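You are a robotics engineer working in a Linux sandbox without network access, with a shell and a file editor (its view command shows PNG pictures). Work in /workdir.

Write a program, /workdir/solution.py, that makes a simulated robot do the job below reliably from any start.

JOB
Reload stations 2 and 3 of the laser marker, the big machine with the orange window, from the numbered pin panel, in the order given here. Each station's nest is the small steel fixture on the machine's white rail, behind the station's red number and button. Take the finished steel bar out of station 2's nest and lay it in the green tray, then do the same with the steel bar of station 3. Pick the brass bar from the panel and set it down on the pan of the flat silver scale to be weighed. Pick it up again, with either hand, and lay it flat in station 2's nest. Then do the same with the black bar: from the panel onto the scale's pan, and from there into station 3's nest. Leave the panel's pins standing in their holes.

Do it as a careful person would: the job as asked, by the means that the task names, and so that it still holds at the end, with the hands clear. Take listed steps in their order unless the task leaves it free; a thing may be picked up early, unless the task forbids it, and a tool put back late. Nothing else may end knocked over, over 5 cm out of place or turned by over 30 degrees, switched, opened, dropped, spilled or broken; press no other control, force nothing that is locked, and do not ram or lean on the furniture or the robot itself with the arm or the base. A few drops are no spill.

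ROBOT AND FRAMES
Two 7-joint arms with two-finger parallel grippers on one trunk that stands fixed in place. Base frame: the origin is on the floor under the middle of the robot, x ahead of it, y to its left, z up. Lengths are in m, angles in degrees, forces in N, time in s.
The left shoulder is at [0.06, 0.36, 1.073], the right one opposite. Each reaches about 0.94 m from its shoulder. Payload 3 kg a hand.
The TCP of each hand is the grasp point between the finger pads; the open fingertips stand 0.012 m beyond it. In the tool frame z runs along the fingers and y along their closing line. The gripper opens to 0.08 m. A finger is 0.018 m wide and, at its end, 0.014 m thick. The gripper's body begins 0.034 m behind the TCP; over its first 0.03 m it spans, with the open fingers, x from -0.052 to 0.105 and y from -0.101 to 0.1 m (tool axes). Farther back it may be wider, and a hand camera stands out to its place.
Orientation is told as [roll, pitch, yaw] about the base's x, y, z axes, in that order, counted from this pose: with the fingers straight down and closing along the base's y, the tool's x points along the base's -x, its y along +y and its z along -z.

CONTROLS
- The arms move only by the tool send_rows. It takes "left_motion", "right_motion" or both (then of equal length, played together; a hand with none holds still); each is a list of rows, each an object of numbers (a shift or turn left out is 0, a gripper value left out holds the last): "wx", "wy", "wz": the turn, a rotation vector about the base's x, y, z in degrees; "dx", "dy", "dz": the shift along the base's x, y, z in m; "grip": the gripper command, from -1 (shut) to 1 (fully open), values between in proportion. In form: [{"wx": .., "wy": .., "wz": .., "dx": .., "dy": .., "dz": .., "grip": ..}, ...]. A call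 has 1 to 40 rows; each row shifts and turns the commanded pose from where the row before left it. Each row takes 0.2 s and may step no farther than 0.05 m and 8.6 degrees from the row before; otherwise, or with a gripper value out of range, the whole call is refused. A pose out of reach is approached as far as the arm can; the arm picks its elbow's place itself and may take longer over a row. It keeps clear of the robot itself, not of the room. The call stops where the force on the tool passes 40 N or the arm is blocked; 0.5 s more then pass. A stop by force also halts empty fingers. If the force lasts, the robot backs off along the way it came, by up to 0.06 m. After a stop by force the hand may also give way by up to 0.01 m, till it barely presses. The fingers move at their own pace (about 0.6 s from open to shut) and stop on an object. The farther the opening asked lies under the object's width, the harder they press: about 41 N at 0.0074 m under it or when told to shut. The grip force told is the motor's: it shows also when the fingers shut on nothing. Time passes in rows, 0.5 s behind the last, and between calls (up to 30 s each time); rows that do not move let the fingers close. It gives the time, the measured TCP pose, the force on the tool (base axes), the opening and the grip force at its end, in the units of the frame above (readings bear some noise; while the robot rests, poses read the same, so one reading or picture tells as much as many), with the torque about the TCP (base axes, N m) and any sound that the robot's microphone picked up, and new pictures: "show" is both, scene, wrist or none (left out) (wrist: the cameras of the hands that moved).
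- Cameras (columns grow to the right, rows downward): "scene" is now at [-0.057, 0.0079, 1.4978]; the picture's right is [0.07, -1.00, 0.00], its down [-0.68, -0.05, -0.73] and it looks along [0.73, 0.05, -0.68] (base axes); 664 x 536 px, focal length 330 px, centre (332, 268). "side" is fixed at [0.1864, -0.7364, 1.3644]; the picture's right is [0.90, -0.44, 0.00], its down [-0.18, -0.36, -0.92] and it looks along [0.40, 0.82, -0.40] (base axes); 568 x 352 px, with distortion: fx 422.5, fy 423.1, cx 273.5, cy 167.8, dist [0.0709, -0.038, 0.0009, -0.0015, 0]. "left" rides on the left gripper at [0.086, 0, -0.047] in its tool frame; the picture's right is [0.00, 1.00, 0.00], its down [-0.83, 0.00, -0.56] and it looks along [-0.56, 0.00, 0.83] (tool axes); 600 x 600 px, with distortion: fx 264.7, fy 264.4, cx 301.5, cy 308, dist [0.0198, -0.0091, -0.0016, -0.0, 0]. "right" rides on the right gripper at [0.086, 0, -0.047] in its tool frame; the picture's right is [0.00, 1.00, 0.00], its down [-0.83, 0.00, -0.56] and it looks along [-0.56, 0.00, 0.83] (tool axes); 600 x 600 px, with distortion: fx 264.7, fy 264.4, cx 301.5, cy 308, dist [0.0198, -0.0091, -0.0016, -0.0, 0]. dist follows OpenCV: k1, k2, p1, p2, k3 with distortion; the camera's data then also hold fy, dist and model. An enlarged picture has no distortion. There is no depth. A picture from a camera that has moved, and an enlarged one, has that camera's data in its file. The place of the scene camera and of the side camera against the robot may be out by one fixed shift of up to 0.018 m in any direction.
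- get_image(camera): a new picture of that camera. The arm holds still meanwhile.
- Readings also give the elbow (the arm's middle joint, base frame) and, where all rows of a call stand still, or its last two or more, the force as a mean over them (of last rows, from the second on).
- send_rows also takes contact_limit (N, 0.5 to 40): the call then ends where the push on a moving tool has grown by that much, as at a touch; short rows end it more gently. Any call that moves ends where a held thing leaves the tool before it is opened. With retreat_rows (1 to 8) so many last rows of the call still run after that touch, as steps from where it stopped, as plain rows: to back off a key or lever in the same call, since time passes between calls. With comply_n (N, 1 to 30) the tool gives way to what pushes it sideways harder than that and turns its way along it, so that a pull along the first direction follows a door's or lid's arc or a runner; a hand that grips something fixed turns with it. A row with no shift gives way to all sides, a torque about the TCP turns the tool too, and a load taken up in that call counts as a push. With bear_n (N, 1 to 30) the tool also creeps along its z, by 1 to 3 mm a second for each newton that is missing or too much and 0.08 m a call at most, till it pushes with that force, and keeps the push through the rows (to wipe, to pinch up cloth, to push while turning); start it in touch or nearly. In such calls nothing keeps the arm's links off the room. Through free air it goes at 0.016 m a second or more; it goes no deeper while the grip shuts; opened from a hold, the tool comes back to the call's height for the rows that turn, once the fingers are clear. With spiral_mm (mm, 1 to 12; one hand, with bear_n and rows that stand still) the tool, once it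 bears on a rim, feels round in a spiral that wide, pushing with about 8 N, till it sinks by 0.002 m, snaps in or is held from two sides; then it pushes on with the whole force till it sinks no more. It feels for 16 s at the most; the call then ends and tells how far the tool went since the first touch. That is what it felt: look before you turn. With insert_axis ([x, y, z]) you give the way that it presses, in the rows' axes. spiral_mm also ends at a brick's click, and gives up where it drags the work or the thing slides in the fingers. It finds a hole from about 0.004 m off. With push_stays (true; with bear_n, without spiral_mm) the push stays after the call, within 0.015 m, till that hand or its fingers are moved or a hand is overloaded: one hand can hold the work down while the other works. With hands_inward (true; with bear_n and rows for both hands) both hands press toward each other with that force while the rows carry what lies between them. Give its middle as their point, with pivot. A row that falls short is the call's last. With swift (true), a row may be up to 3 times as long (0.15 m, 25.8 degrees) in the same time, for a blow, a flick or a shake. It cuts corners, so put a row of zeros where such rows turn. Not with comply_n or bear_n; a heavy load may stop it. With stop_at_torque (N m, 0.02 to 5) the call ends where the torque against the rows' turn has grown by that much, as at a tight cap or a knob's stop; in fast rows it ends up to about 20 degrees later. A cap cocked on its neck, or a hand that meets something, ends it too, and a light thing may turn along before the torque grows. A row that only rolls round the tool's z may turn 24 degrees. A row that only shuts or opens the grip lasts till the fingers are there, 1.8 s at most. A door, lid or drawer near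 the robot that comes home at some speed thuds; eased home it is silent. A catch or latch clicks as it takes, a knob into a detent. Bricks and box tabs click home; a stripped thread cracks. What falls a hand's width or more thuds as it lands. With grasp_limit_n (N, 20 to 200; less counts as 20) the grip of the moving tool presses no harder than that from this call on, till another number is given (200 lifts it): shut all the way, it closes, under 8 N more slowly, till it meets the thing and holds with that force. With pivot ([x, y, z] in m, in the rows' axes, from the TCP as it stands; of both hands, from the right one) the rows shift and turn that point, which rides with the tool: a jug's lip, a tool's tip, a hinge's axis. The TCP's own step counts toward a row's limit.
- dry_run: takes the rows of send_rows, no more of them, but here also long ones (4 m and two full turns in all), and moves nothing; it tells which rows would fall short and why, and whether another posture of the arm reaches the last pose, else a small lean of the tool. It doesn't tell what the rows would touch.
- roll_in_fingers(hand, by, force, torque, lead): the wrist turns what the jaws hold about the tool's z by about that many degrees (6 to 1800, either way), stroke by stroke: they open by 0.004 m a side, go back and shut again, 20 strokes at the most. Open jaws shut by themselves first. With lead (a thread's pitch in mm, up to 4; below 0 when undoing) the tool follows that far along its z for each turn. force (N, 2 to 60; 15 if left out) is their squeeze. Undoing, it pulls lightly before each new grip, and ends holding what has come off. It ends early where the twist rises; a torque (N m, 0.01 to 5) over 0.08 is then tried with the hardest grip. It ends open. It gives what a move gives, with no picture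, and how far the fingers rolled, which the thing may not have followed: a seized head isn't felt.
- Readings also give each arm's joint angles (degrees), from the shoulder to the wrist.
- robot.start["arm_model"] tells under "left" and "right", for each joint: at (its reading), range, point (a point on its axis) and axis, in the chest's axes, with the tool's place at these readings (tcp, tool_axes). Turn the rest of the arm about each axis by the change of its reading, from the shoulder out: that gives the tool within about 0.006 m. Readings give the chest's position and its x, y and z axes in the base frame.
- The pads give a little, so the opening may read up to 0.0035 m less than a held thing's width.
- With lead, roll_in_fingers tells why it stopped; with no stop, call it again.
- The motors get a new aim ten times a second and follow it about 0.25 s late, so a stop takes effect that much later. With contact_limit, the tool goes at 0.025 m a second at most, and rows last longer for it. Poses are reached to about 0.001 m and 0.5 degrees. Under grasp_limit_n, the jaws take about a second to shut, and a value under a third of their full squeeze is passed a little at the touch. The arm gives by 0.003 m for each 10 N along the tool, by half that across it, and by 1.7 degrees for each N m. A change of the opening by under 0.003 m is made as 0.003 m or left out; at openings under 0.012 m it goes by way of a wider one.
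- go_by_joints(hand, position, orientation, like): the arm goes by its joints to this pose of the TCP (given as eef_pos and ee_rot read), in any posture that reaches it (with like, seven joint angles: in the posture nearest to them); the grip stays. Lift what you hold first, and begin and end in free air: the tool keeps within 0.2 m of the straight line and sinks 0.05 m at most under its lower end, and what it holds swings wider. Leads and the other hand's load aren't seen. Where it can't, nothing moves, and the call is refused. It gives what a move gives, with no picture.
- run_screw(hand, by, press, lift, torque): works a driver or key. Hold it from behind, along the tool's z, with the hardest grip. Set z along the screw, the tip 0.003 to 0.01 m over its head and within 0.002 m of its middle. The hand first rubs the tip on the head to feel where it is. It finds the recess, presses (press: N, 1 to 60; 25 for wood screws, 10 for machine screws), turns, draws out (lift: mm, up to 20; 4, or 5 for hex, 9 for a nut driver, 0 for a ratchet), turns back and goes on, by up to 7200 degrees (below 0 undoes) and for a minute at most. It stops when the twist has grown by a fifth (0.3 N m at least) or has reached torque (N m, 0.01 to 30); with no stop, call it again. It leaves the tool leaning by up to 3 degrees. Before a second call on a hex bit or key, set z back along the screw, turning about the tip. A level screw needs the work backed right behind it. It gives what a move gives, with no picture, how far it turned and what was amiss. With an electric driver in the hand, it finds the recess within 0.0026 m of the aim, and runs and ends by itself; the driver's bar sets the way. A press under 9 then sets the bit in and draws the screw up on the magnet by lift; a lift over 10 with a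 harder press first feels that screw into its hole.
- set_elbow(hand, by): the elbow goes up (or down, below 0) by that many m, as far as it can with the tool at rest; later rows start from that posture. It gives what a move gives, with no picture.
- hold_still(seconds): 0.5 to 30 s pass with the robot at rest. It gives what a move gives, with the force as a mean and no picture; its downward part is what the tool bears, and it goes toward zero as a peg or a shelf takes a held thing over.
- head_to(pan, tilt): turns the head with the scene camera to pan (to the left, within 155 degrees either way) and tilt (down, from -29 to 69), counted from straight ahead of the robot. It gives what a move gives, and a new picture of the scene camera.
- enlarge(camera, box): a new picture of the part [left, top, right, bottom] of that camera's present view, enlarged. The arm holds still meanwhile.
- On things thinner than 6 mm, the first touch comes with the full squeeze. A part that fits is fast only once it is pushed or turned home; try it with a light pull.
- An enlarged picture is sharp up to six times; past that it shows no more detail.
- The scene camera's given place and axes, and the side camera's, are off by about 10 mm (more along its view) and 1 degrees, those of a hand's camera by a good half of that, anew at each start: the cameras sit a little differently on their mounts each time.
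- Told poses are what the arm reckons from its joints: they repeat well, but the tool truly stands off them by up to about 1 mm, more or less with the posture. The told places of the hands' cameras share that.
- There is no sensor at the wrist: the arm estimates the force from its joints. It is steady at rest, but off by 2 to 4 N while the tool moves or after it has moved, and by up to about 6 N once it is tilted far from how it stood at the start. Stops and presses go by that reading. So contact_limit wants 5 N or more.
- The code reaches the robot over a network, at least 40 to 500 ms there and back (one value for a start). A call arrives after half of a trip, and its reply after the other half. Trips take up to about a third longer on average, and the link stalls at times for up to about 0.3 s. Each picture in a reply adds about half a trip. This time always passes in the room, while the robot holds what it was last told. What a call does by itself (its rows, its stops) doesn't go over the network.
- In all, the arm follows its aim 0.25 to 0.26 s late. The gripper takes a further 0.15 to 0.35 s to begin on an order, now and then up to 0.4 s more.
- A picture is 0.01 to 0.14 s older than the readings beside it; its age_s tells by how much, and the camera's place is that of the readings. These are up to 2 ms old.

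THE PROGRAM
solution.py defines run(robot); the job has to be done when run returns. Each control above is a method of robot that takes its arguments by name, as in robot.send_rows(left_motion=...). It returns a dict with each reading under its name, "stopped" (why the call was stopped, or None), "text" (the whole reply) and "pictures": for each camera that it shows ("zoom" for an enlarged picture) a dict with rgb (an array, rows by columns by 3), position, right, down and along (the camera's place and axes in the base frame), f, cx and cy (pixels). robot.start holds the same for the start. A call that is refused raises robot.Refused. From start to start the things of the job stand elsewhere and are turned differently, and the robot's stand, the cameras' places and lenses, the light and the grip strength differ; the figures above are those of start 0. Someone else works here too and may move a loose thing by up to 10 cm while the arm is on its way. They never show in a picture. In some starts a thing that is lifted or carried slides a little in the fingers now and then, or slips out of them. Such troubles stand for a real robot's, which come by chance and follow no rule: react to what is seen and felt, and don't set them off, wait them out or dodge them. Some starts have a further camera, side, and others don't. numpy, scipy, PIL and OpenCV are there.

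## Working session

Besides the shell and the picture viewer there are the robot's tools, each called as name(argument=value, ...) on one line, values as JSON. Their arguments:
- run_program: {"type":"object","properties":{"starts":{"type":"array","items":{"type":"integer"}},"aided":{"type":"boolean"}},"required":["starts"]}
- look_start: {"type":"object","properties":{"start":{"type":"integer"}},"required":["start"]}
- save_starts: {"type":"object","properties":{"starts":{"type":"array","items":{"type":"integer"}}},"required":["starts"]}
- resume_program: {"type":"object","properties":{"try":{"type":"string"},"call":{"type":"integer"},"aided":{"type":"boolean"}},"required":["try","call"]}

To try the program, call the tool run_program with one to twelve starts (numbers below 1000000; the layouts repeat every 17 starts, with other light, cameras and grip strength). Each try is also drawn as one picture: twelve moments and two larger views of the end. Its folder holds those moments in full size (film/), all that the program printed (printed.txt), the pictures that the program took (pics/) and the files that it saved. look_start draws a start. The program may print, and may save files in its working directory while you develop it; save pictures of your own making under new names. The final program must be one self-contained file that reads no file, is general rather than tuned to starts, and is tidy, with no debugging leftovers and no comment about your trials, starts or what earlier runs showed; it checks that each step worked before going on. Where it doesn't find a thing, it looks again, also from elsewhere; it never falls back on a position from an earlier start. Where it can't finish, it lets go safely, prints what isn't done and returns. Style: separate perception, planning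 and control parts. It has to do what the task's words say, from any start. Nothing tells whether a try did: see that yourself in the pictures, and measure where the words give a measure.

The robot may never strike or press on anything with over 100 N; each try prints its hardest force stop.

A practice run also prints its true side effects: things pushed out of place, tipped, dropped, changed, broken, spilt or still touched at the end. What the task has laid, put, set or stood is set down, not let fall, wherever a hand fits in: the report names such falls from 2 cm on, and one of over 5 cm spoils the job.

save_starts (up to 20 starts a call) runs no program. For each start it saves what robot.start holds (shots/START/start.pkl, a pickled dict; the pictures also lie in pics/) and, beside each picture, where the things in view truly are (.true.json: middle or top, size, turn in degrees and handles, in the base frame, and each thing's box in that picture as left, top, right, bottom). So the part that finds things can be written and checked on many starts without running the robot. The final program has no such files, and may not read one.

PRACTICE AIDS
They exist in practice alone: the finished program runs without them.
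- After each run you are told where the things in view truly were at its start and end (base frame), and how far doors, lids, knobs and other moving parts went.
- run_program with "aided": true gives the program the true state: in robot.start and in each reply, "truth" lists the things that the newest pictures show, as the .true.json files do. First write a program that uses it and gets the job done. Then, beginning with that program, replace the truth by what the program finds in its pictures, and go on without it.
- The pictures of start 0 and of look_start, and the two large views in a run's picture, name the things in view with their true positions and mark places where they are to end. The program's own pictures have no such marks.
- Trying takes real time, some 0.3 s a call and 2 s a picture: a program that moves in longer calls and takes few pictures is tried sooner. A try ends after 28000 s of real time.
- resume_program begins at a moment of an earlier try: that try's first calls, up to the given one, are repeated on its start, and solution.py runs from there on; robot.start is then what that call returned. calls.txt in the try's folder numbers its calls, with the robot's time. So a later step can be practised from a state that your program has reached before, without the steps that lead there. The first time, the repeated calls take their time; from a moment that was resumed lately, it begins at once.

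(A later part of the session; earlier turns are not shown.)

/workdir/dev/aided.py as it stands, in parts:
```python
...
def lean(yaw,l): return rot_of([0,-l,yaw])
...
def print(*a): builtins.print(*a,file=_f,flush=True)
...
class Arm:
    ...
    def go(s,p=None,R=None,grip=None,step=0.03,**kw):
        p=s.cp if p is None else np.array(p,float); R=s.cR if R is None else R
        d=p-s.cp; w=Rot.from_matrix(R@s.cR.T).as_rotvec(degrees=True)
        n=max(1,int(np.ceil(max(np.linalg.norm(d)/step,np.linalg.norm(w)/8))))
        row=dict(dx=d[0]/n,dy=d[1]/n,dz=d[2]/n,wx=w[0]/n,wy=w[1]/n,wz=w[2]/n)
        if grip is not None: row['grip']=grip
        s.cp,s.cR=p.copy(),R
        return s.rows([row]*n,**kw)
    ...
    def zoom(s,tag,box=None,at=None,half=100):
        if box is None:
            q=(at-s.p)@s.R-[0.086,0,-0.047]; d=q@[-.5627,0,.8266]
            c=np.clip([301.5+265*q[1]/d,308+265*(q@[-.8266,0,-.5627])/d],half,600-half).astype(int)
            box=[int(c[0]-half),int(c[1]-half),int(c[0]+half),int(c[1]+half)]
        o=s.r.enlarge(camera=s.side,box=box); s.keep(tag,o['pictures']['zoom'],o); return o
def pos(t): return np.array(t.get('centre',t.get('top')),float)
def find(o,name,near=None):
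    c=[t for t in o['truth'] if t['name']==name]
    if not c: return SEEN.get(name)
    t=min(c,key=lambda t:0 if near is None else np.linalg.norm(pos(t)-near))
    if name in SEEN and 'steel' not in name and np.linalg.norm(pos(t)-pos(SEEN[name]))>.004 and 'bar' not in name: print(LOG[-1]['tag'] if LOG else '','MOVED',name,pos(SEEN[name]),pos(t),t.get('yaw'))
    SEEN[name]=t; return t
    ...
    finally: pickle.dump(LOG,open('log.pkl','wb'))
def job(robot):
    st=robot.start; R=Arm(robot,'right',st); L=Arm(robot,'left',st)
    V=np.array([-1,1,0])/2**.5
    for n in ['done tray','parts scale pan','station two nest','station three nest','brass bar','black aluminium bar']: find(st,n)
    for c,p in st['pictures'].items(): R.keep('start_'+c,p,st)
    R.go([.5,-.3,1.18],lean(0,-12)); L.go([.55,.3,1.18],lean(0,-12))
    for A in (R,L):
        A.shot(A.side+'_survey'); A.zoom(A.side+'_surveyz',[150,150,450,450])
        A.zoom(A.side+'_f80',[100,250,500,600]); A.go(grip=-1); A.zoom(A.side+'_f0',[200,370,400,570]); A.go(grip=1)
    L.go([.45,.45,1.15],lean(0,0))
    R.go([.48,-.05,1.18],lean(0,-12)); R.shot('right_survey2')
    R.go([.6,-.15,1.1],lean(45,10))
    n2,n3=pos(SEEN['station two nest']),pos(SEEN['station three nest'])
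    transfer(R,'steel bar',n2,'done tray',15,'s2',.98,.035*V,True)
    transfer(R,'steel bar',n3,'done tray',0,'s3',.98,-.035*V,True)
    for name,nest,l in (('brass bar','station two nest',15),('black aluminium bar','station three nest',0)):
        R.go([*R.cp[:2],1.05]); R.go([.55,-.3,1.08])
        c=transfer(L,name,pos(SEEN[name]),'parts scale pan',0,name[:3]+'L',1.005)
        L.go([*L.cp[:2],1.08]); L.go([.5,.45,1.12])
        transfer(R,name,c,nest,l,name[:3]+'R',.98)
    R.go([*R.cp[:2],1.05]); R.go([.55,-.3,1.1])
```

run_program(starts=[1,2,4,5,7,8,10,13,15,16], aided=true)

```text
start 1: the program ran to its end; ended at 226 s after 196 calls; force stops 0; side effects: bar on the floor; bar was dropped, not set down; steel bar was let fall 96 cm into its place; picture: runs/007_start1/film.png
truly, at the start (base frame, m): steel bar middle [0.858, -0.231, 0.921], turned 135.0 degrees; done tray top [0.364, 0.046, 0.879], turned 135.0 degrees; steel bar middle [0.681, -0.408, 0.921], turned 135.0 degrees; brass bar middle [0.722, 0.318, 0.965], turned 135.0 degrees; parts scale pan top [0.543, 0.115, 0.894], turned -135.0 degrees; station two nest top [0.858, -0.231, 0.918], turned 135.0 degrees; black aluminium bar middle [0.672, 0.368, 0.965], turned 135.0 degrees; station three nest top [0.681, -0.408, 0.918], turned 135.0 degrees; locating pin middle [0.661, 0.342, 0.963], turned 135.0 degrees; locating pin middle [0.696, 0.307, 0.963], turned 135.0 degrees; locating pin middle [0.646, 0.357, 0.963], turned 135.0 degrees; locating pin middle [0.711, 0.292, 0.963], turned 135.0 degrees; locating pin middle [0.747, 0.256, 0.963], turned 135.0 degrees; locating pin middle [0.698, 0.379, 0.963], turned 135.0 degrees; locating pin middle [0.733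, 0.344, 0.963], turned 135.0 degrees; locating pin middle [0.683, 0.394, 0.963], turned 135.0 degrees
truly, at the end (base frame, m): steel bar middle [0.39, 0.022, 0.882], turned 135.0 degrees; done tray top [0.364, 0.046, 0.879], turned 135.0 degrees; steel bar middle [0.53, -0.226, 0.003], turned 173.0 degrees; brass bar middle [0.858, -0.231, 0.921], turned 135.0 degrees; parts scale pan top [0.543, 0.115, 0.894], turned -135.0 degrees; station two nest top [0.858, -0.231, 0.918], turned 135.0 degrees; black aluminium bar middle [0.681, -0.408, 0.921], turned 135.0 degrees; station three nest top [0.681, -0.408, 0.918], turned 135.0 degrees; station three button flap middle [0.613, -0.353, 0.893], turned to -0.0 degrees (shut 0.0, open 115.0); station three start button middle [0.618, -0.358, 0.891], slid to -0.0 (shut 0.0, open 0.004); locating pin middle [0.646, 0.357, 0.963], turned 135.0 degrees; locating pin middle [0.683, 0.394, 0.963], turned 135.0 degrees; locating pin middle [0.661, 0.342, 0.963], turned 135.0 degrees; locating pin middle [0.698, 0.379, 0.963], turned 135.0 degrees; locating pin middle [0.696, 0.307, 0.963], turned 135.0 degrees; station three upper jaw middle [0.732, -0.459, 0.931], slid to -0.0 (shut 0.0, open 0.004)
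truly, parts that move: station three button flap turns from 0 (shut) to 115 (open) degrees: -0 at the start, -0 to -0 on the way, -0 at the end; station three start button slides from 0 (shut) to 4 (open) mm: -0 at the start, -0 to -0 on the way, -0 at the end; parts scale tare button slides from 0 (shut) to 2 (open) mm: -0 at the start, -0 to -0 on the way, -0 at the end; station two button flap turns from 0 (shut) to 115 (open) degrees: -0 at the start, -0 to -0 on the way, -0 at the end; station two start button slides from 0 (shut) to 4 (open) mm: -0 at the start, -0 to -0 on the way, -0 at the end; station two upper jaw slides from 0 (shut) to 4 (open) mm: -0 at the start, -0 to -0 on the way, -0 at the end; station two lower jaw slides from 0 (shut) to 4 (open) mm: -0 at the start, -0 to -0 on the way, -0 at the end; station two swivel head turns from 0 (shut) to 180 (open) degrees: 0 at the start, 0 to 0 on the way, 0 at the end

start 2: the program ran to its end; ended at 245 s after 158 calls; force stops 0; side effects: none; picture: runs/007_start2/film.png
truly, at the start (base frame, m): steel bar middle [0.858, -0.231, 0.921], turned 135.0 degrees; done tray top [0.373, 0.037, 0.88], turned 135.0 degrees; steel bar middle [0.681, -0.408, 0.921], turned 135.0 degrees; brass bar middle [0.722, 0.318, 0.965], turned 135.0 degrees; parts scale pan top [0.551, 0.106, 0.894], turned -135.0 degrees; station two nest top [0.858, -0.231, 0.918], turned 135.0 degrees; black aluminium bar middle [0.672, 0.368, 0.965], turned 135.0 degrees; station three nest top [0.681, -0.408, 0.918], turned 135.0 degrees; locating pin middle [0.646, 0.357, 0.963], turned 135.0 degrees; locating pin middle [0.661, 0.342, 0.963], turned 135.0 degrees; locating pin middle [0.696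, 0.307, 0.963], turned 135.0 degrees; locating pin middle [0.683, 0.394, 0.963], turned 135.0 degrees; locating pin middle [0.711, 0.292, 0.963], turned 135.0 degrees; locating pin middle [0.698, 0.379, 0.963], turned 135.0 degrees; station three button flap middle [0.613, -0.353, 0.893], turned to -0.0 degrees (shut 0.0, open 115.0); station three start button middle [0.618, -0.358, 0.891], slid to -0.0 (shut 0.0, open 0.004)
truly, at the end (base frame, m): steel bar middle [0.348, 0.061, 0.883], turned 135.0 degrees; done tray top [0.373, 0.037, 0.88], turned 135.0 degrees; steel bar middle [0.399, 0.011, 0.883], turned 135.0 degrees; brass bar middle [0.858, -0.231, 0.921], turned 135.0 degrees; parts scale pan top [0.551, 0.106, 0.894], turned -135.0 degrees; station two nest top [0.858, -0.231, 0.918], turned 135.0 degrees; black aluminium bar middle [0.681, -0.408, 0.921], turned 135.0 degrees; station three nest top [0.681, -0.408, 0.918], turned 135.0 degrees; station three button flap middle [0.613, -0.353, 0.893], turned to -0.0 degrees (shut 0.0, open 115.0); station three start button middle [0.618, -0.358, 0.891], slid to -0.0 (shut 0.0, open 0.004); locating pin middle [0.646, 0.358, 0.963], turned 135.0 degrees; locating pin middle [0.682, 0.394, 0.963], turned 135.0 degrees; locating pin middle [0.661, 0.342, 0.963], turned 135.0 degrees; locating pin middle [0.698, 0.379, 0.963], turned 135.0 degrees; locating pin middle [0.696, 0.307, 0.963], turned 135.0 degrees; station three upper jaw middle [0.732, -0.459, 0.931], slid to -0.0 (shut 0.0, open 0.004)
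truly, parts that move: station three button flap turns from 0 (shut) to 115 (open) degrees: -0 at the start, -0 to -0 on the way, -0 at the end; station three start button slides from 0 (shut) to 4 (open) mm: -0 at the start, -0 to -0 on the way, -0 at the end; parts scale tare button slides from 0 (shut) to 2 (open) mm: -0 at the start, -0 to -0 on the way, -0 at the end; station two button flap turns from 0 (shut) to 115 (open) degrees: -0 at the start, -0 to -0 on the way, -0 at the end; station two start button slides from 0 (shut) to 4 (open) mm: -0 at the start, -0 to -0 on the way, -0 at the end; station two upper jaw slides from 0 (shut) to 4 (open) mm: -0 at the start, -0 to -0 on the way, -0 at the end; station two lower jaw slides from 0 (shut) to 4 (open) mm: -0 at the start, -0 to -0 on the way, -0 at the end; station two swivel head turns from 0 (shut) to 180 (open) degrees: 0 at the start, 0 to 0 on the way, 0 at the end

start 4: the program ran to its end; ended at 178 s after 158 calls; force stops 0; side effects: brass doesn't lie flat; picture: runs/007_start4/film.png
truly, at the start (base frame, m): steel bar middle [0.823, -0.196, 0.921], turned 135.0 degrees; done tray top [0.421, -0.031, 0.879], turned 135.0 degrees; steel bar middle [0.646, -0.372, 0.921], turned 135.0 degrees; brass bar middle [0.687, 0.353, 0.965], turned 135.0 degrees; parts scale pan top [0.601, 0.037, 0.894], turned -135.0 degrees; station two nest top [0.823, -0.196, 0.918], turned 135.0 degrees; black aluminium bar middle [0.636, 0.404, 0.965], turned 135.0 degrees; station three nest top [0.646, -0.372, 0.918], turned 135.0 degrees; locating pin middle [0.661, 0.342, 0.963], turned 135.0 degrees; locating pin middle [0.676, 0.327, 0.963], turned 135.0 degrees; locating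 pin middle [0.625, 0.378, 0.963], turned 135.0 degrees; locating pin middle [0.61, 0.393, 0.963], turned 135.0 degrees; station three button flap middle [0.577, -0.317, 0.893], turned to -0.0 degrees (shut 0.0, open 115.0); locating pin middle [0.711, 0.292, 0.963], turned 135.0 degrees; station three start button middle [0.583, -0.322, 0.891], slid to -0.0 (shut 0.0, open 0.004); locating pin middle [0.727, 0.277, 0.963], turned 135.0 degrees
truly, at the end (base frame, m): steel bar middle [0.396, -0.006, 0.882], turned 135.0 degrees; done tray top [0.422, -0.032, 0.879], turned 135.0 degrees; steel bar middle [0.445, -0.056, 0.882], turned 135.0 degrees; brass bar middle [0.823, -0.197, 0.923], turned 135.0 degrees; parts scale pan top [0.601, 0.037, 0.894], turned -135.0 degrees; station two nest top [0.823, -0.196, 0.918], turned 135.0 degrees; black aluminium bar middle [0.647, -0.371, 0.924], turned 135.0 degrees; station three nest top [0.646, -0.372, 0.918], turned 135.0 degrees; locating pin middle [0.61, 0.393, 0.963], turned 135.0 degrees; station three button flap middle [0.577, -0.317, 0.893], turned to -0.0 degrees (shut 0.0, open 115.0); station three start button middle [0.583, -0.322, 0.891], slid to -0.0 (shut 0.0, open 0.004); locating pin middle [0.625, 0.378, 0.963], turned 135.0 degrees; locating pin middle [0.647, 0.43, 0.963], turned 135.0 degrees; locating pin middle [0.662, 0.415, 0.963], turned 135.0 degrees; locating pin middle [0.661, 0.342, 0.963], turned 135.0 degrees; station three upper jaw middle [0.697, -0.423, 0.931], slid to -0.0 (shut 0.0, open 0.004)
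truly, parts that move: station three button flap turns from 0 (shut) to 115 (open) degrees: -0 at the start, -0 to -0 on the way, -0 at the end; station three start button slides from 0 (shut) to 4 (open) mm: -0 at the start, -0 to -0 on the way, -0 at the end; parts scale tare button slides from 0 (shut) to 2 (open) mm: -0 at the start, -0 to -0 on the way, -0 at the end; station two button flap turns from 0 (shut) to 115 (open) degrees: -0 at the start, -0 to -0 on the way, -0 at the end; station two start button slides from 0 (shut) to 4 (open) mm: -0 at the start, -0 to -0 on the way, -0 at the end; station two upper jaw slides from 0 (shut) to 4 (open) mm: -0 at the start, -0 to -0 on the way, -0 at the end; station two lower jaw slides from 0 (shut) to 4 (open) mm: -0 at the start, -0 to -0 on the way, -0 at the end; station two swivel head turns from 0 (shut) to 180 (open) degrees: 0 at the start, 0 to 0 on the way, 0 at the end

start 5: the program ran to its end; ended at 170 s after 158 calls; force stops 0; side effects: none; picture: runs/007_start5/film.png
truly, at the start (base frame, m): steel bar middle [0.787, -0.16, 0.921], turned 135.0 degrees; done tray top [0.386, 0.004, 0.879], turned 135.0 degrees; steel bar middle [0.61, -0.337, 0.921], turned 135.0 degrees; brass bar middle [0.652, 0.388, 0.965], turned 135.0 degrees; parts scale pan top [0.565, 0.073, 0.894], turned -135.0 degrees; station two nest top [0.787, -0.16, 0.918], turned 135.0 degrees; black aluminium bar middle [0.601, 0.439, 0.965], turned 135.0 degrees; station three nest top [0.61, -0.337, 0.918], turned 135.0 degrees; locating pin middle [0.59, 0.413, 0.963], turned 135.0 degrees; locating pin middle [0.626, 0.378, 0.963], turned 135.0 degrees; locating pin middle [0.575,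 0.428, 0.963], turned 135.0 degrees; locating pin middle [0.641, 0.362, 0.963], turned 135.0 degrees; locating pin middle [0.627, 0.45, 0.963], turned 135.0 degrees; locating pin middle [0.676, 0.327, 0.963], turned 135.0 degrees; locating pin middle [0.662, 0.414, 0.963], turned 135.0 degrees; locating pin middle [0.612, 0.465, 0.963], turned 135.0 degrees
truly, at the end (base frame, m): steel bar middle [0.361, 0.029, 0.882], turned 135.0 degrees; done tray top [0.386, 0.004, 0.879], turned 135.0 degrees; steel bar middle [0.411, -0.021, 0.882], turned 135.0 degrees; brass bar middle [0.788, -0.161, 0.921], turned 135.0 degrees; parts scale pan top [0.565, 0.073, 0.894], turned -135.0 degrees; station two nest top [0.787, -0.16, 0.918], turned 135.0 degrees; black aluminium bar middle [0.61, -0.337, 0.921], turned 135.0 degrees; station three nest top [0.61, -0.337, 0.918], turned 135.0 degrees; locating pin middle [0.575, 0.428, 0.963], turned 135.0 degrees; locating pin middle [0.59, 0.413, 0.963], turned 135.0 degrees; locating pin middle [0.612, 0.465, 0.963], turned 135.0 degrees; locating pin middle [0.627, 0.45, 0.963], turned 135.0 degrees; station three button flap middle [0.542, -0.282, 0.893], turned to -0.0 degrees (shut 0.0, open 115.0); station three start button middle [0.547, -0.287, 0.891], slid to -0.0 (shut 0.0, open 0.004); locating pin middle [0.626, 0.378, 0.963], turned 135.0 degrees; station three upper jaw middle [0.661, -0.388, 0.931], slid to -0.0 (shut 0.0, open 0.004)
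truly, parts that move: station three button flap turns from 0 (shut) to 115 (open) degrees: -0 at the start, -0 to -0 on the way, -0 at the end; station two button flap turns from 0 (shut) to 115 (open) degrees: -0 at the start, -0 to -0 on the way, -0 at the end; station two start button slides from 0 (shut) to 4 (open) mm: -0 at the start, -0 to -0 on the way, -0 at the end; station three start button slides from 0 (shut) to 4 (open) mm: -0 at the start, -0 to -0 on the way, -0 at the end; station two upper jaw slides from 0 (shut) to 4 (open) mm: -0 at the start, -0 to -0 on the way, -0 at the end; station two lower jaw slides from 0 (shut) to 4 (open) mm: -0 at the start, -0 to -0 on the way, -0 at the end; station two swivel head turns from 0 (shut) to 180 (open) degrees: 0 at the start, 0 to 0 on the way, 0 at the end; station two lift slides from 0 (shut) to 11 (open) mm: -0 at the start, -0 to -0 on the way, -0 at the end

start 7: the program ran to its end; ended at 245 s after 158 calls; force stops 0; side effects: none; picture: runs/007_start7/film.png
truly, at the start (base frame, m): steel bar middle [0.823, -0.196, 0.921], turned 135.0 degrees; done tray top [0.338, 0.072, 0.88], turned 135.0 degrees; steel bar middle [0.646, -0.372, 0.921], turned 135.0 degrees; brass bar middle [0.687, 0.353, 0.965], turned 135.0 degrees; parts scale pan top [0.517, 0.141, 0.894], turned -135.0 degrees; station two nest top [0.823, -0.196, 0.918], turned 135.0 degrees; black aluminium bar middle [0.636, 0.404, 0.965], turned 135.0 degrees; station three nest top [0.646, -0.372, 0.918], turned 135.0 degrees; locating pin middle [0.61, 0.393, 0.963], turned 135.0 degrees; locating pin middle [0.625, 0.378, 0.963], turned 135.0 degrees; locating pin middle [0.661, 0.342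, 0.963], turned 135.0 degrees; locating pin middle [0.647, 0.43, 0.963], turned 135.0 degrees; locating pin middle [0.662, 0.415, 0.963], turned 135.0 degrees; locating pin middle [0.676, 0.327, 0.963], turned 135.0 degrees; station three button flap middle [0.577, -0.317, 0.893], turned to -0.0 degrees (shut 0.0, open 115.0); station three start button middle [0.583, -0.322, 0.891], slid to -0.0 (shut 0.0, open 0.004)
truly, at the end (base frame, m): steel bar middle [0.314, 0.095, 0.883], turned 136.0 degrees; done tray top [0.339, 0.072, 0.88], turned 135.0 degrees; steel bar middle [0.364, 0.047, 0.883], turned 135.0 degrees; brass bar middle [0.823, -0.196, 0.921], turned 135.0 degrees; parts scale pan top [0.517, 0.141, 0.894], turned -135.0 degrees; station two nest top [0.823, -0.196, 0.918], turned 135.0 degrees; black aluminium bar middle [0.646, -0.372, 0.921], turned 135.0 degrees; station three nest top [0.646, -0.372, 0.918], turned 135.0 degrees; locating pin middle [0.61, 0.393, 0.963], turned 135.0 degrees; station three button flap middle [0.577, -0.317, 0.893], turned to -0.0 degrees (shut 0.0, open 115.0); station three start button middle [0.583, -0.322, 0.891], slid to -0.0 (shut 0.0, open 0.004); locating pin middle [0.625, 0.378, 0.963], turned 135.0 degrees; locating pin middle [0.647, 0.43, 0.963], turned 135.0 degrees; locating pin middle [0.662, 0.415, 0.963], turned 135.0 degrees; locating pin middle [0.661, 0.342, 0.963], turned 135.0 degrees; station three upper jaw middle [0.697, -0.423, 0.931], slid to -0.0 (shut 0.0, open 0.004)
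truly, parts that move: station three button flap turns from 0 (shut) to 115 (open) degrees: -0 at the start, -0 to -0 on the way, -0 at the end; station three start button slides from 0 (shut) to 4 (open) mm: -0 at the start, -0 to -0 on the way, -0 at the end; station two button flap turns from 0 (shut) to 115 (open) degrees: -0 at the start, -0 to -0 on the way, -0 at the end; station two start button slides from 0 (shut) to 4 (open) mm: -0 at the start, -0 to -0 on the way, -0 at the end; station two upper jaw slides from 0 (shut) to 4 (open) mm: -0 at the start, -0 to -0 on the way, -0 at the end; station two lower jaw slides from 0 (shut) to 4 (open) mm: -0 at the start, -0 to -0 on the way, -0 at the end; station two swivel head turns from 0 (shut) to 180 (open) degrees: 0 at the start, 0 to 0 on the way, 0 at the end; station two lift slides from 0 (shut) to 11 (open) mm: -0 at the start, -0 to -0 on the way, -0 at the end

start 8: the program ran to its end; ended at 178 s after 158 calls; force stops 0; side effects: none; picture: runs/007_start8/film.png
truly, at the start (base frame, m): steel bar middle [0.858, -0.16, 0.921], turned 135.0 degrees; done tray top [0.455, 0.003, 0.879], turned 135.0 degrees; steel bar middle [0.681, -0.337, 0.921], turned 135.0 degrees; brass bar middle [0.722, 0.388, 0.965], turned 135.0 degrees; parts scale pan top [0.635, 0.073, 0.894], turned -134.0 degrees; station two nest top [0.858, -0.16, 0.918], turned 135.0 degrees; black aluminium bar middle [0.672, 0.439, 0.965], turned 135.0 degrees; station three nest top [0.681, -0.337, 0.918], turned 135.0 degrees; locating pin middle [0.661, 0.413, 0.963], turned 135.0 degrees; locating pin middle [0.696, 0.378, 0.963], turned 135.0 degrees; locating pin middle [0.646, 0.428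, 0.963], turned 135.0 degrees; locating pin middle [0.711, 0.362, 0.963], turned 135.0 degrees; locating pin middle [0.747, 0.327, 0.963], turned 135.0 degrees; locating pin middle [0.762, 0.312, 0.963], turned 135.0 degrees; locating pin middle [0.698, 0.45, 0.963], turned 135.0 degrees; locating pin middle [0.733, 0.414, 0.963], turned 135.0 degrees
truly, at the end (base frame, m): steel bar middle [0.431, 0.027, 0.882], turned 135.0 degrees; done tray top [0.456, 0.002, 0.879], turned 135.0 degrees; steel bar middle [0.481, -0.021, 0.882], turned 135.0 degrees; brass bar middle [0.858, -0.16, 0.921], turned 135.0 degrees; parts scale pan top [0.635, 0.073, 0.894], turned -134.0 degrees; station two nest top [0.858, -0.16, 0.918], turned 135.0 degrees; black aluminium bar middle [0.681, -0.336, 0.921], turned 135.0 degrees; station three nest top [0.681, -0.337, 0.918], turned 135.0 degrees; locating pin middle [0.646, 0.428, 0.963], turned 135.0 degrees; station three button flap middle [0.613, -0.282, 0.893], turned to -0.0 degrees (shut 0.0, open 115.0); station three start button middle [0.618, -0.287, 0.891], slid to -0.0 (shut 0.0, open 0.004); locating pin middle [0.661, 0.413, 0.963], turned 135.0 degrees; locating pin middle [0.683, 0.465, 0.963], turned 135.0 degrees; locating pin middle [0.698, 0.45, 0.963], turned 135.0 degrees; locating pin middle [0.696, 0.378, 0.963], turned 135.0 degrees; station three upper jaw middle [0.732, -0.388, 0.931], slid to -0.0 (shut 0.0, open 0.004)
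truly, parts that move: station three button flap turns from 0 (shut) to 115 (open) degrees: -0 at the start, -0 to -0 on the way, -0 at the end; station three start button slides from 0 (shut) to 4 (open) mm: -0 at the start, -0 to -0 on the way, -0 at the end; parts scale tare button slides from 0 (shut) to 2 (open) mm: -0 at the start, -0 to -0 on the way, -0 at the end; station two button flap turns from 0 (shut) to 115 (open) degrees: -0 at the start, -0 to -0 on the way, -0 at the end; station two start button slides from 0 (shut) to 4 (open) mm: -0 at the start, -0 to -0 on the way, -0 at the end; station two upper jaw slides from 0 (shut) to 4 (open) mm: -0 at the start, -0 to -0 on the way, -0 at the end; station two lower jaw slides from 0 (shut) to 4 (open) mm: -0 at the start, -0 to -0 on the way, -0 at the end; station two swivel head turns from 0 (shut) to 180 (open) degrees: 0 at the start, 0 to 0 on the way, 0 at the end

start 10: the program ran to its end; ended at 198 s after 163 calls; force stops 0; side effects: none; picture: runs/007_start10/film.png
truly, at the start (base frame, m): steel bar middle [0.823, -0.196, 0.921], turned 135.0 degrees; done tray top [0.332, 0.078, 0.879], turned 135.0 degrees; steel bar middle [0.646, -0.372, 0.921], turned 135.0 degrees; brass bar middle [0.687, 0.353, 0.965], turned 135.0 degrees; parts scale pan top [0.51, 0.147, 0.894], turned -135.0 degrees; station two nest top [0.823, -0.196, 0.918], turned 135.0 degrees; black aluminium bar middle [0.636, 0.404, 0.965], turned 135.0 degrees; station three nest top [0.646, -0.372, 0.918], turned 135.0 degrees; locating pin middle [0.676, 0.327, 0.963], turned 135.0 degrees; locating pin middle [0.661, 0.342, 0.963], turned 135.0 degrees; locating pin middle [0.711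, 0.292, 0.963], turned 135.0 degrees; locating pin middle [0.625, 0.378, 0.963], turned 135.0 degrees; locating pin middle [0.727, 0.277, 0.963], turned 135.0 degrees; locating pin middle [0.61, 0.393, 0.963], turned 135.0 degrees; locating pin middle [0.713, 0.364, 0.963], turned 135.0 degrees; locating pin middle [0.698, 0.379, 0.963], turned 135.0 degrees
truly, at the end (base frame, m): steel bar middle [0.306, 0.103, 0.882], turned 135.0 degrees; done tray top [0.331, 0.079, 0.879], turned 135.0 degrees; steel bar middle [0.356, 0.055, 0.882], turned 135.0 degrees; brass bar middle [0.824, -0.196, 0.921], turned 135.0 degrees; parts scale pan top [0.51, 0.147, 0.894], turned -135.0 degrees; station two nest top [0.823, -0.196, 0.918], turned 135.0 degrees; black aluminium bar middle [0.646, -0.373, 0.921], turned 135.0 degrees; station three nest top [0.646, -0.372, 0.918], turned 135.0 degrees; locating pin middle [0.61, 0.393, 0.963], turned 135.0 degrees; station three button flap middle [0.577, -0.317, 0.893], turned to -0.0 degrees (shut 0.0, open 115.0); station three start button middle [0.583, -0.322, 0.891], slid to -0.0 (shut 0.0, open 0.004); locating pin middle [0.625, 0.378, 0.963], turned 135.0 degrees; locating pin middle [0.647, 0.43, 0.963], turned 135.0 degrees; locating pin middle [0.662, 0.415, 0.963], turned 135.0 degrees; locating pin middle [0.661, 0.342, 0.963], turned 135.0 degrees; station three upper jaw middle [0.697, -0.423, 0.931], slid to -0.0 (shut 0.0, open 0.004)
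truly, parts that move: station three button flap turns from 0 (shut) to 115 (open) degrees: -0 at the start, -0 to -0 on the way, -0 at the end; station three start button slides from 0 (shut) to 4 (open) mm: -0 at the start, -0 to -0 on the way, -0 at the end; station two button flap turns from 0 (shut) to 115 (open) degrees: -0 at the start, -0 to -0 on the way, -0 at the end; station two start button slides from 0 (shut) to 4 (open) mm: -0 at the start, -0 to -0 on the way, -0 at the end; station two upper jaw slides from 0 (shut) to 4 (open) mm: -0 at the start, -0 to -0 on the way, -0 at the end; station two lower jaw slides from 0 (shut) to 4 (open) mm: -0 at the start, -0 to -0 on the way, -0 at the end; station two swivel head turns from 0 (shut) to 180 (open) degrees: 0 at the start, 0 to 0 on the way, 0 at the end; station two lift slides from 0 (shut) to 11 (open) mm: -0 at the start, -0 to -0 on the way, -0 at the end

start 13: the program ran to its end; ended at 204 s after 163 calls; force stops 0; side effects: none; picture: runs/007_start13/film.png
truly, at the start (base frame, m): steel bar middle [0.787, -0.16, 0.921], turned 135.0 degrees; done tray top [0.295, 0.115, 0.879], turned 135.0 degrees; steel bar middle [0.61, -0.337, 0.921], turned 135.0 degrees; brass bar middle [0.652, 0.388, 0.965], turned 135.0 degrees; parts scale pan top [0.474, 0.184, 0.894], turned -135.0 degrees; station two nest top [0.787, -0.16, 0.918], turned 135.0 degrees; black aluminium bar middle [0.601, 0.439, 0.965], turned 135.0 degrees; station three nest top [0.61, -0.337, 0.918], turned 135.0 degrees; locating pin middle [0.575, 0.428, 0.963], turned 135.0 degrees; locating pin middle [0.59, 0.413, 0.963], turned 135.0 degrees; locating pin middle [0.626, 0.378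, 0.963], turned 135.0 degrees; locating pin middle [0.612, 0.465, 0.963], turned 135.0 degrees; locating pin middle [0.627, 0.45, 0.963], turned 135.0 degrees; locating pin middle [0.641, 0.362, 0.963], turned 135.0 degrees; locating pin middle [0.662, 0.414, 0.963], turned 135.0 degrees; locating pin middle [0.678, 0.399, 0.963], turned 135.0 degrees
truly, at the end (base frame, m): steel bar middle [0.27, 0.14, 0.882], turned 135.0 degrees; done tray top [0.296, 0.115, 0.879], turned 135.0 degrees; steel bar middle [0.32, 0.09, 0.882], turned 135.0 degrees; brass bar middle [0.787, -0.16, 0.921], turned 135.0 degrees; parts scale pan top [0.474, 0.184, 0.894], turned -135.0 degrees; station two nest top [0.787, -0.16, 0.918], turned 135.0 degrees; black aluminium bar middle [0.61, -0.337, 0.921], turned 135.0 degrees; station three nest top [0.61, -0.337, 0.918], turned 135.0 degrees; locating pin middle [0.575, 0.428, 0.963], turned 135.0 degrees; locating pin middle [0.59, 0.413, 0.963], turned 135.0 degrees; locating pin middle [0.612, 0.465, 0.963], turned 135.0 degrees; locating pin middle [0.627, 0.45, 0.963], turned 135.0 degrees; station three button flap middle [0.542, -0.282, 0.893], turned to -0.0 degrees (shut 0.0, open 115.0); station three start button middle [0.547, -0.287, 0.891], slid to -0.0 (shut 0.0, open 0.004); locating pin middle [0.626, 0.378, 0.963], turned 135.0 degrees; station three upper jaw middle [0.661, -0.388, 0.931], slid to -0.0 (shut 0.0, open 0.004)
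truly, parts that move: station three button flap turns from 0 (shut) to 115 (open) degrees: -0 at the start, -0 to -0 on the way, -0 at the end; station three start button slides from 0 (shut) to 4 (open) mm: -0 at the start, -0 to -0 on the way, -0 at the end; station three upper jaw slides from 0 (shut) to 4 (open) mm: -0 at the start, -0 to -0 on the way, -0 at the end; station two button flap turns from 0 (shut) to 115 (open) degrees: -0 at the start, -0 to -0 on the way, -0 at the end; station two start button slides from 0 (shut) to 4 (open) mm: -0 at the start, -0 to -0 on the way, -0 at the end; station two upper jaw slides from 0 (shut) to 4 (open) mm: -0 at the start, -0 to -0 on the way, -0 at the end; station two lower jaw slides from 0 (shut) to 4 (open) mm: -0 at the start, -0 to -0 on the way, -0 at the end; station two swivel head turns from 0 (shut) to 180 (open) degrees: 0 at the start, 0 to 0 on the way, 0 at the end

start 15: the program crashed; ended at 67 s after 50 calls; force stops 1, the hardest at 45 N; side effects: done tray is still touched; picture: runs/007_start15/film.png
truly, at the start (base frame, m): steel bar middle [0.858, -0.231, 0.921], turned 135.0 degrees; done tray top [0.455, -0.069, 0.879], turned 135.0 degrees; steel bar middle [0.681, -0.408, 0.921], turned 135.0 degrees; brass bar middle [0.722, 0.318, 0.965], turned 135.0 degrees; parts scale pan top [0.636, 0.002, 0.894], turned -134.0 degrees; station two nest top [0.858, -0.231, 0.918], turned 135.0 degrees; black aluminium bar middle [0.672, 0.368, 0.965], turned 135.0 degrees; station three nest top [0.681, -0.408, 0.918], turned 135.0 degrees; locating pin middle [0.696, 0.307, 0.963], turned 135.0 degrees; locating pin middle [0.711, 0.292, 0.963], turned 135.0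 degrees; locating pin middle [0.661, 0.342, 0.963], turned 135.0 degrees; locating pin middle [0.747, 0.256, 0.963], turned 135.0 degrees; locating pin middle [0.646, 0.357, 0.963], turned 135.0 degrees; locating pin middle [0.762, 0.241, 0.963], turned 135.0 degrees; locating pin middle [0.733, 0.344, 0.963], turned 135.0 degrees; locating pin middle [0.748, 0.329, 0.963], turned 135.0 degrees
truly, at the end (base frame, m): steel bar middle [0.825, -0.223, 0.894], turned -137.0 degrees; done tray top [0.458, -0.066, 0.879], turned 135.0 degrees; steel bar middle [0.681, -0.408, 0.921], turned 135.0 degrees; brass bar middle [0.722, 0.318, 0.965], turned 135.0 degrees; parts scale pan top [0.636, 0.002, 0.894], turned -134.0 degrees; station two nest top [0.858, -0.231, 0.918], turned 135.0 degrees; black aluminium bar middle [0.672, 0.368, 0.965], turned 135.0 degrees; station three nest top [0.681, -0.408, 0.918], turned 135.0 degrees; marked-parts tray middle [0.458, -0.066, 0.881], turned 135.0 degrees; parts scale tare button middle [0.522, 0.035, 0.896], slid to -0.0 (shut 0.0, open 0.002); parts scale middle [0.623, 0.015, 0.885], turned -134.0 degrees; locating pin middle [0.646, 0.357, 0.963], turned 135.0 degrees; locating pin middle [0.661, 0.342, 0.963], turned 135.0 degrees; locating pin middle [0.683, 0.394, 0.963], turned 135.0 degrees; locating pin middle [0.698, 0.379, 0.963], turned 135.0 degrees; locating pin middle [0.696, 0.307, 0.963], turned 135.0 degrees
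truly, parts that move: station three button flap turns from 0 (shut) to 115 (open) degrees: -0 at the start, -0 to -0 on the way, -0 at the end; station three start button slides from 0 (shut) to 4 (open) mm: -0 at the start, -0 to -0 on the way, -0 at the end; parts scale tare button slides from 0 (shut) to 2 (open) mm: -0 at the start, -0 to -0 on the way, -0 at the end; station two button flap turns from 0 (shut) to 115 (open) degrees: -0 at the start, -0 to -0 on the way, -0 at the end; station two start button slides from 0 (shut) to 4 (open) mm: -0 at the start, -0 to -0 on the way, -0 at the end; station two upper jaw slides from 0 (shut) to 4 (open) mm: -0 at the start, -0 to -0 on the way, -0 at the end; station two lower jaw slides from 0 (shut) to 4 (open) mm: -0 at the start, -0 to -0 on the way, -0 at the end; station two swivel head turns from 0 (shut) to 180 (open) degrees: 0 at the start, 0 to 0 on the way, 0 at the end
Traceback (most recent call last):
  File "solution.py", line 94, in run
    try: job(robot)
         ~~~^^^^^^^
  File "solution.py", line 110, in job
    transfer(R,'steel bar',n2,'done tray',15,'s2',.98,.035*V,True)
    ~~~~~~~~^^^^^^^^^^^^^^^^^^^^^^^^^^^^^^^^^^^^^^^^^^^^^^^^^^^^^^
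  File "solution.py", line 87, in transfer
    pick(A,name,src,l,tag+f'_pick{k}',nest); return put(A,name,target,l,tag+f'_put{k}',carry,off)
                                                    ~~~^^^^^^^^^^^^^^^^^^^^^^^^^^^^^^^^^^^^^^^^^^
  File "solution.py", line 80, in put
    A.go(A.cp+d,step=.01); A.touch(.02); print('  put touch',round(A.p[2]-c[2]-tipz(l),4))
    ~~~~^^^^^^^^^^^^^^^^^
  File "solution.py", line 30, in go
    return s.rows([row]*n,**kw)
           ~~~~~~^^^^^^^^^^^^^^
  File "solution.py", line 17, in rows
    o=s.r.send_rows(**{s.side+'_motion':rs},**kw); s.upd(o)
Refused: the rows must be a list of 1 to 40 entries

start 16: the program ran to its end; ended at 182 s after 163 calls; force stops 0; side effects: none; picture: runs/007_start16/film.png
truly, at the start (base frame, m): steel bar middle [0.823, -0.196, 0.921], turned 135.0 degrees; done tray top [0.422, -0.03, 0.879], turned 135.0 degrees; steel bar middle [0.646, -0.372, 0.921], turned 135.0 degrees; brass bar middle [0.687, 0.353, 0.965], turned 135.0 degrees; parts scale pan top [0.601, 0.038, 0.894], turned -135.0 degrees; station two nest top [0.823, -0.196, 0.918], turned 135.0 degrees; black aluminium bar middle [0.636, 0.404, 0.965], turned 135.0 degrees; station three nest top [0.646, -0.372, 0.918], turned 135.0 degrees; locating pin middle [0.711, 0.292, 0.963], turned 135.0 degrees; locating pin middle [0.676, 0.327, 0.963], turned 135.0 degrees; locating pin middle [0.727, 0.277, 0.963], turned 135.0 degrees; locating pin middle [0.661, 0.342, 0.963], turned 135.0 degrees; locating pin middle [0.762, 0.241, 0.963], turned 135.0 degrees; locating pin middle [0.625, 0.378, 0.963], turned 135.0 degrees; locating pin middle [0.777, 0.226, 0.963], turned 135.0 degrees; locating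 pin middle [0.748, 0.329, 0.963], turned 135.0 degrees
truly, at the end (base frame, m): steel bar middle [0.399, -0.006, 0.882], turned 135.0 degrees; done tray top [0.423, -0.031, 0.879], turned 135.0 degrees; steel bar middle [0.448, -0.055, 0.882], turned 135.0 degrees; brass bar middle [0.822, -0.195, 0.921], turned 136.0 degrees; parts scale pan top [0.601, 0.038, 0.894], turned -135.0 degrees; station two nest top [0.823, -0.196, 0.918], turned 135.0 degrees; black aluminium bar middle [0.645, -0.373, 0.921], turned 135.0 degrees; station three nest top [0.646, -0.372, 0.918], turned 135.0 degrees; locating pin middle [0.61, 0.393, 0.963], turned 135.0 degrees; station three button flap middle [0.577, -0.317, 0.893], turned to -0.0 degrees (shut 0.0, open 115.0); station three start button middle [0.583, -0.322, 0.891], slid to -0.0 (shut 0.0, open 0.004); locating pin middle [0.625, 0.378, 0.963], turned 135.0 degrees; locating pin middle [0.647, 0.43, 0.963], turned 135.0 degrees; locating pin middle [0.662, 0.415, 0.963], turned 135.0 degrees; locating pin middle [0.661, 0.342, 0.963], turned 135.0 degrees; station three upper jaw middle [0.697, -0.423, 0.931], slid to -0.0 (shut 0.0, open 0.004)
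truly, parts that move: station three button flap turns from 0 (shut) to 115 (open) degrees: -0 at the start, -0 to -0 on the way, -0 at the end; station three start button slides from 0 (shut) to 4 (open) mm: -0 at the start, -0 to -0 on the way, -0 at the end; parts scale tare button slides from 0 (shut) to 2 (open) mm: -0 at the start, -0 to -0 on the way, -0 at the end; station two button flap turns from 0 (shut) to 115 (open) degrees: -0 at the start, -0 to -0 on the way, -0 at the end; station two start button slides from 0 (shut) to 4 (open) mm: -0 at the start, -0 to -0 on the way, -0 at the end; station two upper jaw slides from 0 (shut) to 4 (open) mm: -0 at the start, -0 to -0 on the way, -0 at the end; station two lower jaw slides from 0 (shut) to 4 (open) mm: -0 at the start, -0 to -0 on the way, -0 at the end; station two swivel head turns from 0 (shut) to 180 (open) degrees: 0 at the start, 0 to 0 on the way, 0 at the end
```

```bash
cd /workdir; for s in 1 15; do echo == $s; cut -c1-220 runs/007_start$s/trace.txt | head -28; done; echo == 4; cut -c1-200 runs/007_start4/trace.txt | sed -n '11,50p'; grep -H -E "MOVED|STOP|LOST" runs/007*/trace.txt | cut -c1-250; for s in 2 5 7 8 10 13 16; do echo -n "$s: "; grep inhand runs/007_start$s/trace.txt | awk '{printf "%s", $0}' | sed 's/inhand//g; s/0\.01[0-9]*//g; s/13[0-9]\.0//g; s/  */ /g'; echo; done
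```

```text
== 1
21.3 pick steel bar [0.858, -0.231, 0.921] 135.0 0 [0.918, 0.924] expected [ 0.858 -0.231  0.918]
  open 0.0118
  inhand [ 3. -0. 11.] 135.0 0 0.0118
  inhand [ 2. -1. 11.] 135.0 0 0.0118
  put touch 0.0004
41.7 placed steel bar [0.339, 0.071, 0.882] 135.0 0 goal [0.33925126 0.07074874 0.879     ]
47.7 pick steel bar [0.681, -0.408, 0.921] 135.0 0 [0.918, 0.924] expected [ 0.681 -0.408  0.918]
  open 0.0122
  inhand [-0. -0.  8.] 135.0 0 0.0122
56.8 STOP [ 0.6769 -0.4021  0.9811] stopped in row 1 (right hand): the held thing left the tool; the comma []
  LOST at [ 0.6769 -0.4021  0.9811] {'name': 'steel bar', 'centre': [0.682, -0.408, 0.921], 'size': [0.013, 0.07, 0.006], 'yaw': 135.0, 'tilt': 0, 'foot_top_z': [0.918, 0.924]}
60.4 pick steel bar [0.682, -0.408, 0.921] 135.0 0 [0.918, 0.924] expected [ 0.682 -0.408  0.921]
  open 0.0122
  inhand [0. 0. 9.] 135.0 0 0.0122
69.2 STOP [ 0.5877 -0.269   0.9803] stopped in row 6 (right hand): the held thing left the tool; the comma ['heard: thud']
  LOST at [ 0.5877 -0.269   0.9803] {'name': 'steel bar', 'centre': [0.339, 0.071, 0.882], 'size': [0.013, 0.07, 0.006], 'yaw': 135.0, 'tilt': 0, 'foot_top_z': [0.879, 0.885]}
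74.8 pick steel bar [0.339, 0.071, 0.882] 135.0 0 [0.879, 0.885] expected [0.339 0.071 0.882]
  touch 0.0006
  open 0.0118
  inhand [-0. -0. 11.] 135.0 0 0.0118
  inhand [ 0. -0. 10.] 135.0 0 0.0118
  put touch 0.0015
94.8 placed steel bar [0.39, 0.022, 0.882] 135.0 0 goal [0.38874874 0.02125126 0.879     ]
103.6 pick brass bar [0.722, 0.318, 0.965] 135.0 0 [0.962, 0.968] expected [0.722 0.318 0.965]
  touch 0.0008
  open 0.0118
  inhand [-0. -0. 11.] 135.0 0 0.0118
  inhand [-0. -0. 10.] 135.0 0 0.0118
== 15
25.6 pick steel bar [0.858, -0.231, 0.921] 135.0 0 [0.918, 0.924] expected [ 0.858 -0.231  0.918]
  open 0.0123
  inhand [ 3.  0. 11.] 135.0 0 0.0123
36.1 STOP [ 0.7542 -0.1855  0.9798] stopped in row 4 (right hand): the held thing left the tool; the comma []
  LOST at [ 0.7542 -0.1855  0.9798] {'name': 'steel bar', 'centre': [0.825, -0.223, 0.894], 'size': [0.013, 0.07, 0.006], 'yaw': -137.0, 'tilt': 90, 'foot_top_z': [0.888, 0.901]}
40.5 pick steel bar [0.825, -0.223, 0.894] -137.0 90 [0.888, 0.901] expected [ 0.825 -0.223  0.894]
  touch 0.0147
  open 0.0071
56.9 STOP [ 0.8222 -0.2207  0.9167] stopped in row 3 (right hand): the force on the tool passed its limit  []
  inhand [ 9. -1. 21.] -137.0 90 0.0165
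  inhand [-144. -404.   42.] -137.0 90 0.0073
s2_put1_hover MOVED done tray [ 0.455 -0.069  0.879] [ 0.458 -0.066  0.879] 135.0
== 4
  put touch 0.0005
61.2 placed steel bar [0.445, -0.056, 0.882] 135.0 0 goal [ 0.44574874 -0.05574874  0.879     ]
68.5 pick brass bar [0.687, 0.353, 0.965] 135.0 0 [0.962, 0.968] expected [0.687 0.353 0.965]
  touch 0.001
  open 0.012
  inhand [-1. -0. 10.] 135.0 0 0.012
  inhand [-1.  0. 11.] 135.0 0 0.012
  put touch 0.0012
89.4 placed brass bar [0.603, 0.038, 0.897] 135.0 1 goal [0.601 0.037 0.894]
98.7 pick brass bar [0.603, 0.038, 0.897] 135.0 1 [0.894, 0.9] expected [0.603 0.038 0.897]
  touch 0.0004
  open 0.012
  inhand [ 4. -0. 12.] 135.0 1 0.012
  inhand [ 4. -0. 12.] 135.0 1 0.012
  put touch 0.0061
117.6 placed brass bar [0.823, -0.197, 0.923] 135.0 22 goal [ 0.823 -0.196  0.918]
124.3 pick black aluminium bar [0.636, 0.404, 0.965] 135.0 0 [0.962, 0.968] expected [0.636 0.404 0.965]
  touch 0.001
  open 0.012
  inhand [-2.  0. 11.] 135.0 1 0.012
  inhand [-2.  0. 10.] 135.0 1 0.012
  put touch 0.0018
145.1 placed black aluminium bar [0.6, 0.036, 0.897] 135.0 1 goal [0.601 0.037 0.894]
154.4 pick black aluminium bar [0.6, 0.036, 0.897] 135.0 1 [0.894, 0.9] expected [0.6   0.036 0.897]
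  touch 0.0004
  open 0.012
  inhand [-1. -1. 11.] 135.0 1 0.012
  inhand [-1. -0. 10.] 135.0 1 0.012
  put touch 0.0048
173.7 placed black aluminium bar [0.647, -0.371, 0.924] 135.0 5 goal [ 0.646 -0.372  0.918]
runs/007_start1/trace.txt:56.8 STOP [ 0.6769 -0.4021  0.9811] stopped in row 1 (right hand): the held thing left the tool; the comma []
runs/007_start1/trace.txt:  LOST at [ 0.6769 -0.4021  0.9811] {'name': 'steel bar', 'centre': [0.682, -0.408, 0.921], 'size': [0.013, 0.07, 0.006], 'yaw': 135.0, 'tilt': 0, 'foot_top_z': [0.918, 0.924]}
runs/007_start1/trace.txt:69.2 STOP [ 0.5877 -0.269   0.9803] stopped in row 6 (right hand): the held thing left the tool; the comma ['heard: thud']
runs/007_start1/trace.txt:  LOST at [ 0.5877 -0.269   0.9803] {'name': 'steel bar', 'centre': [0.339, 0.071, 0.882], 'size': [0.013, 0.07, 0.006], 'yaw': 135.0, 'tilt': 0, 'foot_top_z': [0.879, 0.885]}
runs/007_start1/trace.txt:195.5 MOVED late [0.544 0.116 0.897] {'name': 'black aluminium bar', 'centre': [0.501, 0.167, 0.896], 'size': [0.013, 0.07, 0.006], 'yaw': 138.0, 'tilt': 1, 'foot_top_z': [0.893, 0.9]}
runs/007_start10/trace.txt:170.6 MOVED late [0.511 0.147 0.897] {'name': 'black aluminium bar', 'centre': [0.482, 0.214, 0.896], 'size': [0.013, 0.07, 0.006], 'yaw': 136.0, 'tilt': 1, 'foot_top_z': [0.893, 0.9]}
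runs/007_start13/trace.txt:176.1 MOVED late [0.474 0.183 0.897] {'name': 'black aluminium bar', 'centre': [0.417, 0.261, 0.896], 'size': [0.013, 0.07, 0.006], 'yaw': 140.0, 'tilt': 1, 'foot_top_z': [0.893, 0.899]}
runs/007_start15/trace.txt:36.1 STOP [ 0.7542 -0.1855  0.9798] stopped in row 4 (right hand): the held thing left the tool; the comma []
runs/007_start15/trace.txt:  LOST at [ 0.7542 -0.1855  0.9798] {'name': 'steel bar', 'centre': [0.825, -0.223, 0.894], 'size': [0.013, 0.07, 0.006], 'yaw': -137.0, 'tilt': 90, 'foot_top_z': [0.888, 0.901]}
runs/007_start15/trace.txt:56.9 STOP [ 0.8222 -0.2207  0.9167] stopped in row 3 (right hand): the force on the tool passed its limit  []
runs/007_start15/trace.txt:s2_put1_hover MOVED done tray [ 0.455 -0.069  0.879] [ 0.458 -0.066  0.879] 135.0
runs/007_start16/trace.txt:156.1 MOVED late [0.6   0.037 0.897] {'name': 'black aluminium bar', 'centre': [0.543, 0.083, 0.898], 'size': [0.013, 0.07, 0.006], 'yaw': 136.0, 'tilt': 1, 'foot_top_z': [0.895, 0.901]}
2:  [ 3. 0. 12.] 0 [ 3. -0. 11.] 0 [-0. -0. 9.] 1 [-0. 0. 9.] 1 [-0. 1. 10.] 1 [-0. 0. 10.] 0 [ 1. -0. 12.] 1 [ 1. 0. 12.] 1 [-0. 0. 9.] 0 [-1. -0. 10.] 0 [-0. 1. 11.] 1 [-1. 0. 10.] 1 
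5:  [ 4. 1. 11.] 0 [ 4. 1. 11.] 0 [0. 0. 8.] 0 [ 0. 1. 10.] 0 [-1. 0. 11.] 0 [-1. -0. 11.] 0 [ 3. 0. 11.] 1 [ 3. 1. 10.] 1 [-1. 1. 11.] 1 [-1. 0. 11.] 0 [-0. 1. 10.] 1 [ 0. -0. 10.] 0 
7:  [ 3. 0. 11.] 0 [ 3. -0. 11.] 0 [ 0. -0. 9.] 0 [1. 0. 9.] 0 [-1. 0. 10.] 0 [-1. -0. 10.] 1 [ 3. -0. 13.] 1 [ 3. 0. 13.] 1 [-0. -0. 9.] 0 [-0. -0. 10.] 0 [ 0. 0. 11.] 1 [ 1. 0. 10.] 0 
8:  [ 3. -1. 11.] 0 [ 2. -0. 12.] 0 [-0. -0. 7.] 0 [-1. -0. 8.] 0 [-0. 0. 10.] 0 [-2. 0. 13.] 0 [ 2. -0. 14.] 0 [ 2. 0. 14.] 0 [-1. 1. 10.] 0 [-2. 0. 10.] 0 [-1. 0. 11.] 1 [-0. -0. 12.] 0 
10:  [ 3. 0. 12.] 0 [ 4. -1. 11.] 0 [1. 0. 9.] 1 [ 1. -1. 9.] 1 [-1. 0. 10.] 0 [-1. -0. 10.] 0 [ 2. 1. 12.] 1 [ 3. 0. 13.] 1 [ 0. 0. 10.] 0 [-0. 0. 10.] 0 [-0. -0. 10.] 1 [-0. 0. 11.] 1 
13:  [ 4. 0. 11.] 0 [ 3. -0. 12.] 0 [0. 0. 9.] 0 [ 0. -0. 9.] 0 [-1. -0. 10.] 0 [-1. 0. 10.] 0 [ 4. 1. 12.] 1 [ 3. 0. 11.] 1 [ 0. 1. 11.] 0 [ 1. 0. 10.] 0 [-0. 0. 10.] 140.0 1 [-0. 0. 10.] 1 
16:  [ 3. 0. 11.] 1 [ 3. -0. 11.] 1 [ 1. -0. 8.] 0 [ 0. -1. 9.] 0 [-1. -1. 10.] 0 [-1. -1. 11.] 0 [ 2. -1. 13.] 1 [ 3. -0. 12.] 1 [ 1. -1. 9.] 0 [ 1. -0. 10.] 0 [ 0. -0. 10.] 1 [ 1. -1. 11.] 0 
```

```bash
cd /workdir; python3 - <<'E'
s=open('/workdir/dev/aided.py').read()
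s=s[:s.index("def job")]+'''
def job(robot):
    st=robot.start; R=Arm(robot,'right',st); L=Arm(robot,'left',st)
    V=np.array([-1,1,0])/2**.5; U=np.array([1,1,0])/2**.5
    n3=pos(find(st,'station three nest')); sc=pos(find(st,'parts scale pan'))
    L.go([.45,.5,1.15])
    R.go([.55,-.25,1.1],lean(45,0),grip=-.4)
    def look(tag):
        o=R.zoom(tag,[200,300,400,500]); t=find(o,'steel bar',R.p)
        print(R.o['clock'],tag,np.round((pos(t)-R.p)@R.R*1e3),t['yaw'],t['tilt'],R.open,R.o['right_grasp_force'])
    R.go(n3+.08*Z); R.go(n3+.002*Z,step=.01); R.go(grip=-1); look('grasp')
    try:
        R.go(n3+.02*Z,step=.01); look('lift')
        R.go(n3+.06*Z); look('lift2')
        R.go(sc+.07*Z,step=.045); look('cross')
        for k in range(10):
            R.go(sc+.07*Z-.12*U); look('a')
            R.go(sc+.07*Z); look('b')
    except Lost: look('lost')
'''
open('/workdir/solution.py','w').write(s)
E
```

```text
(no output)
```

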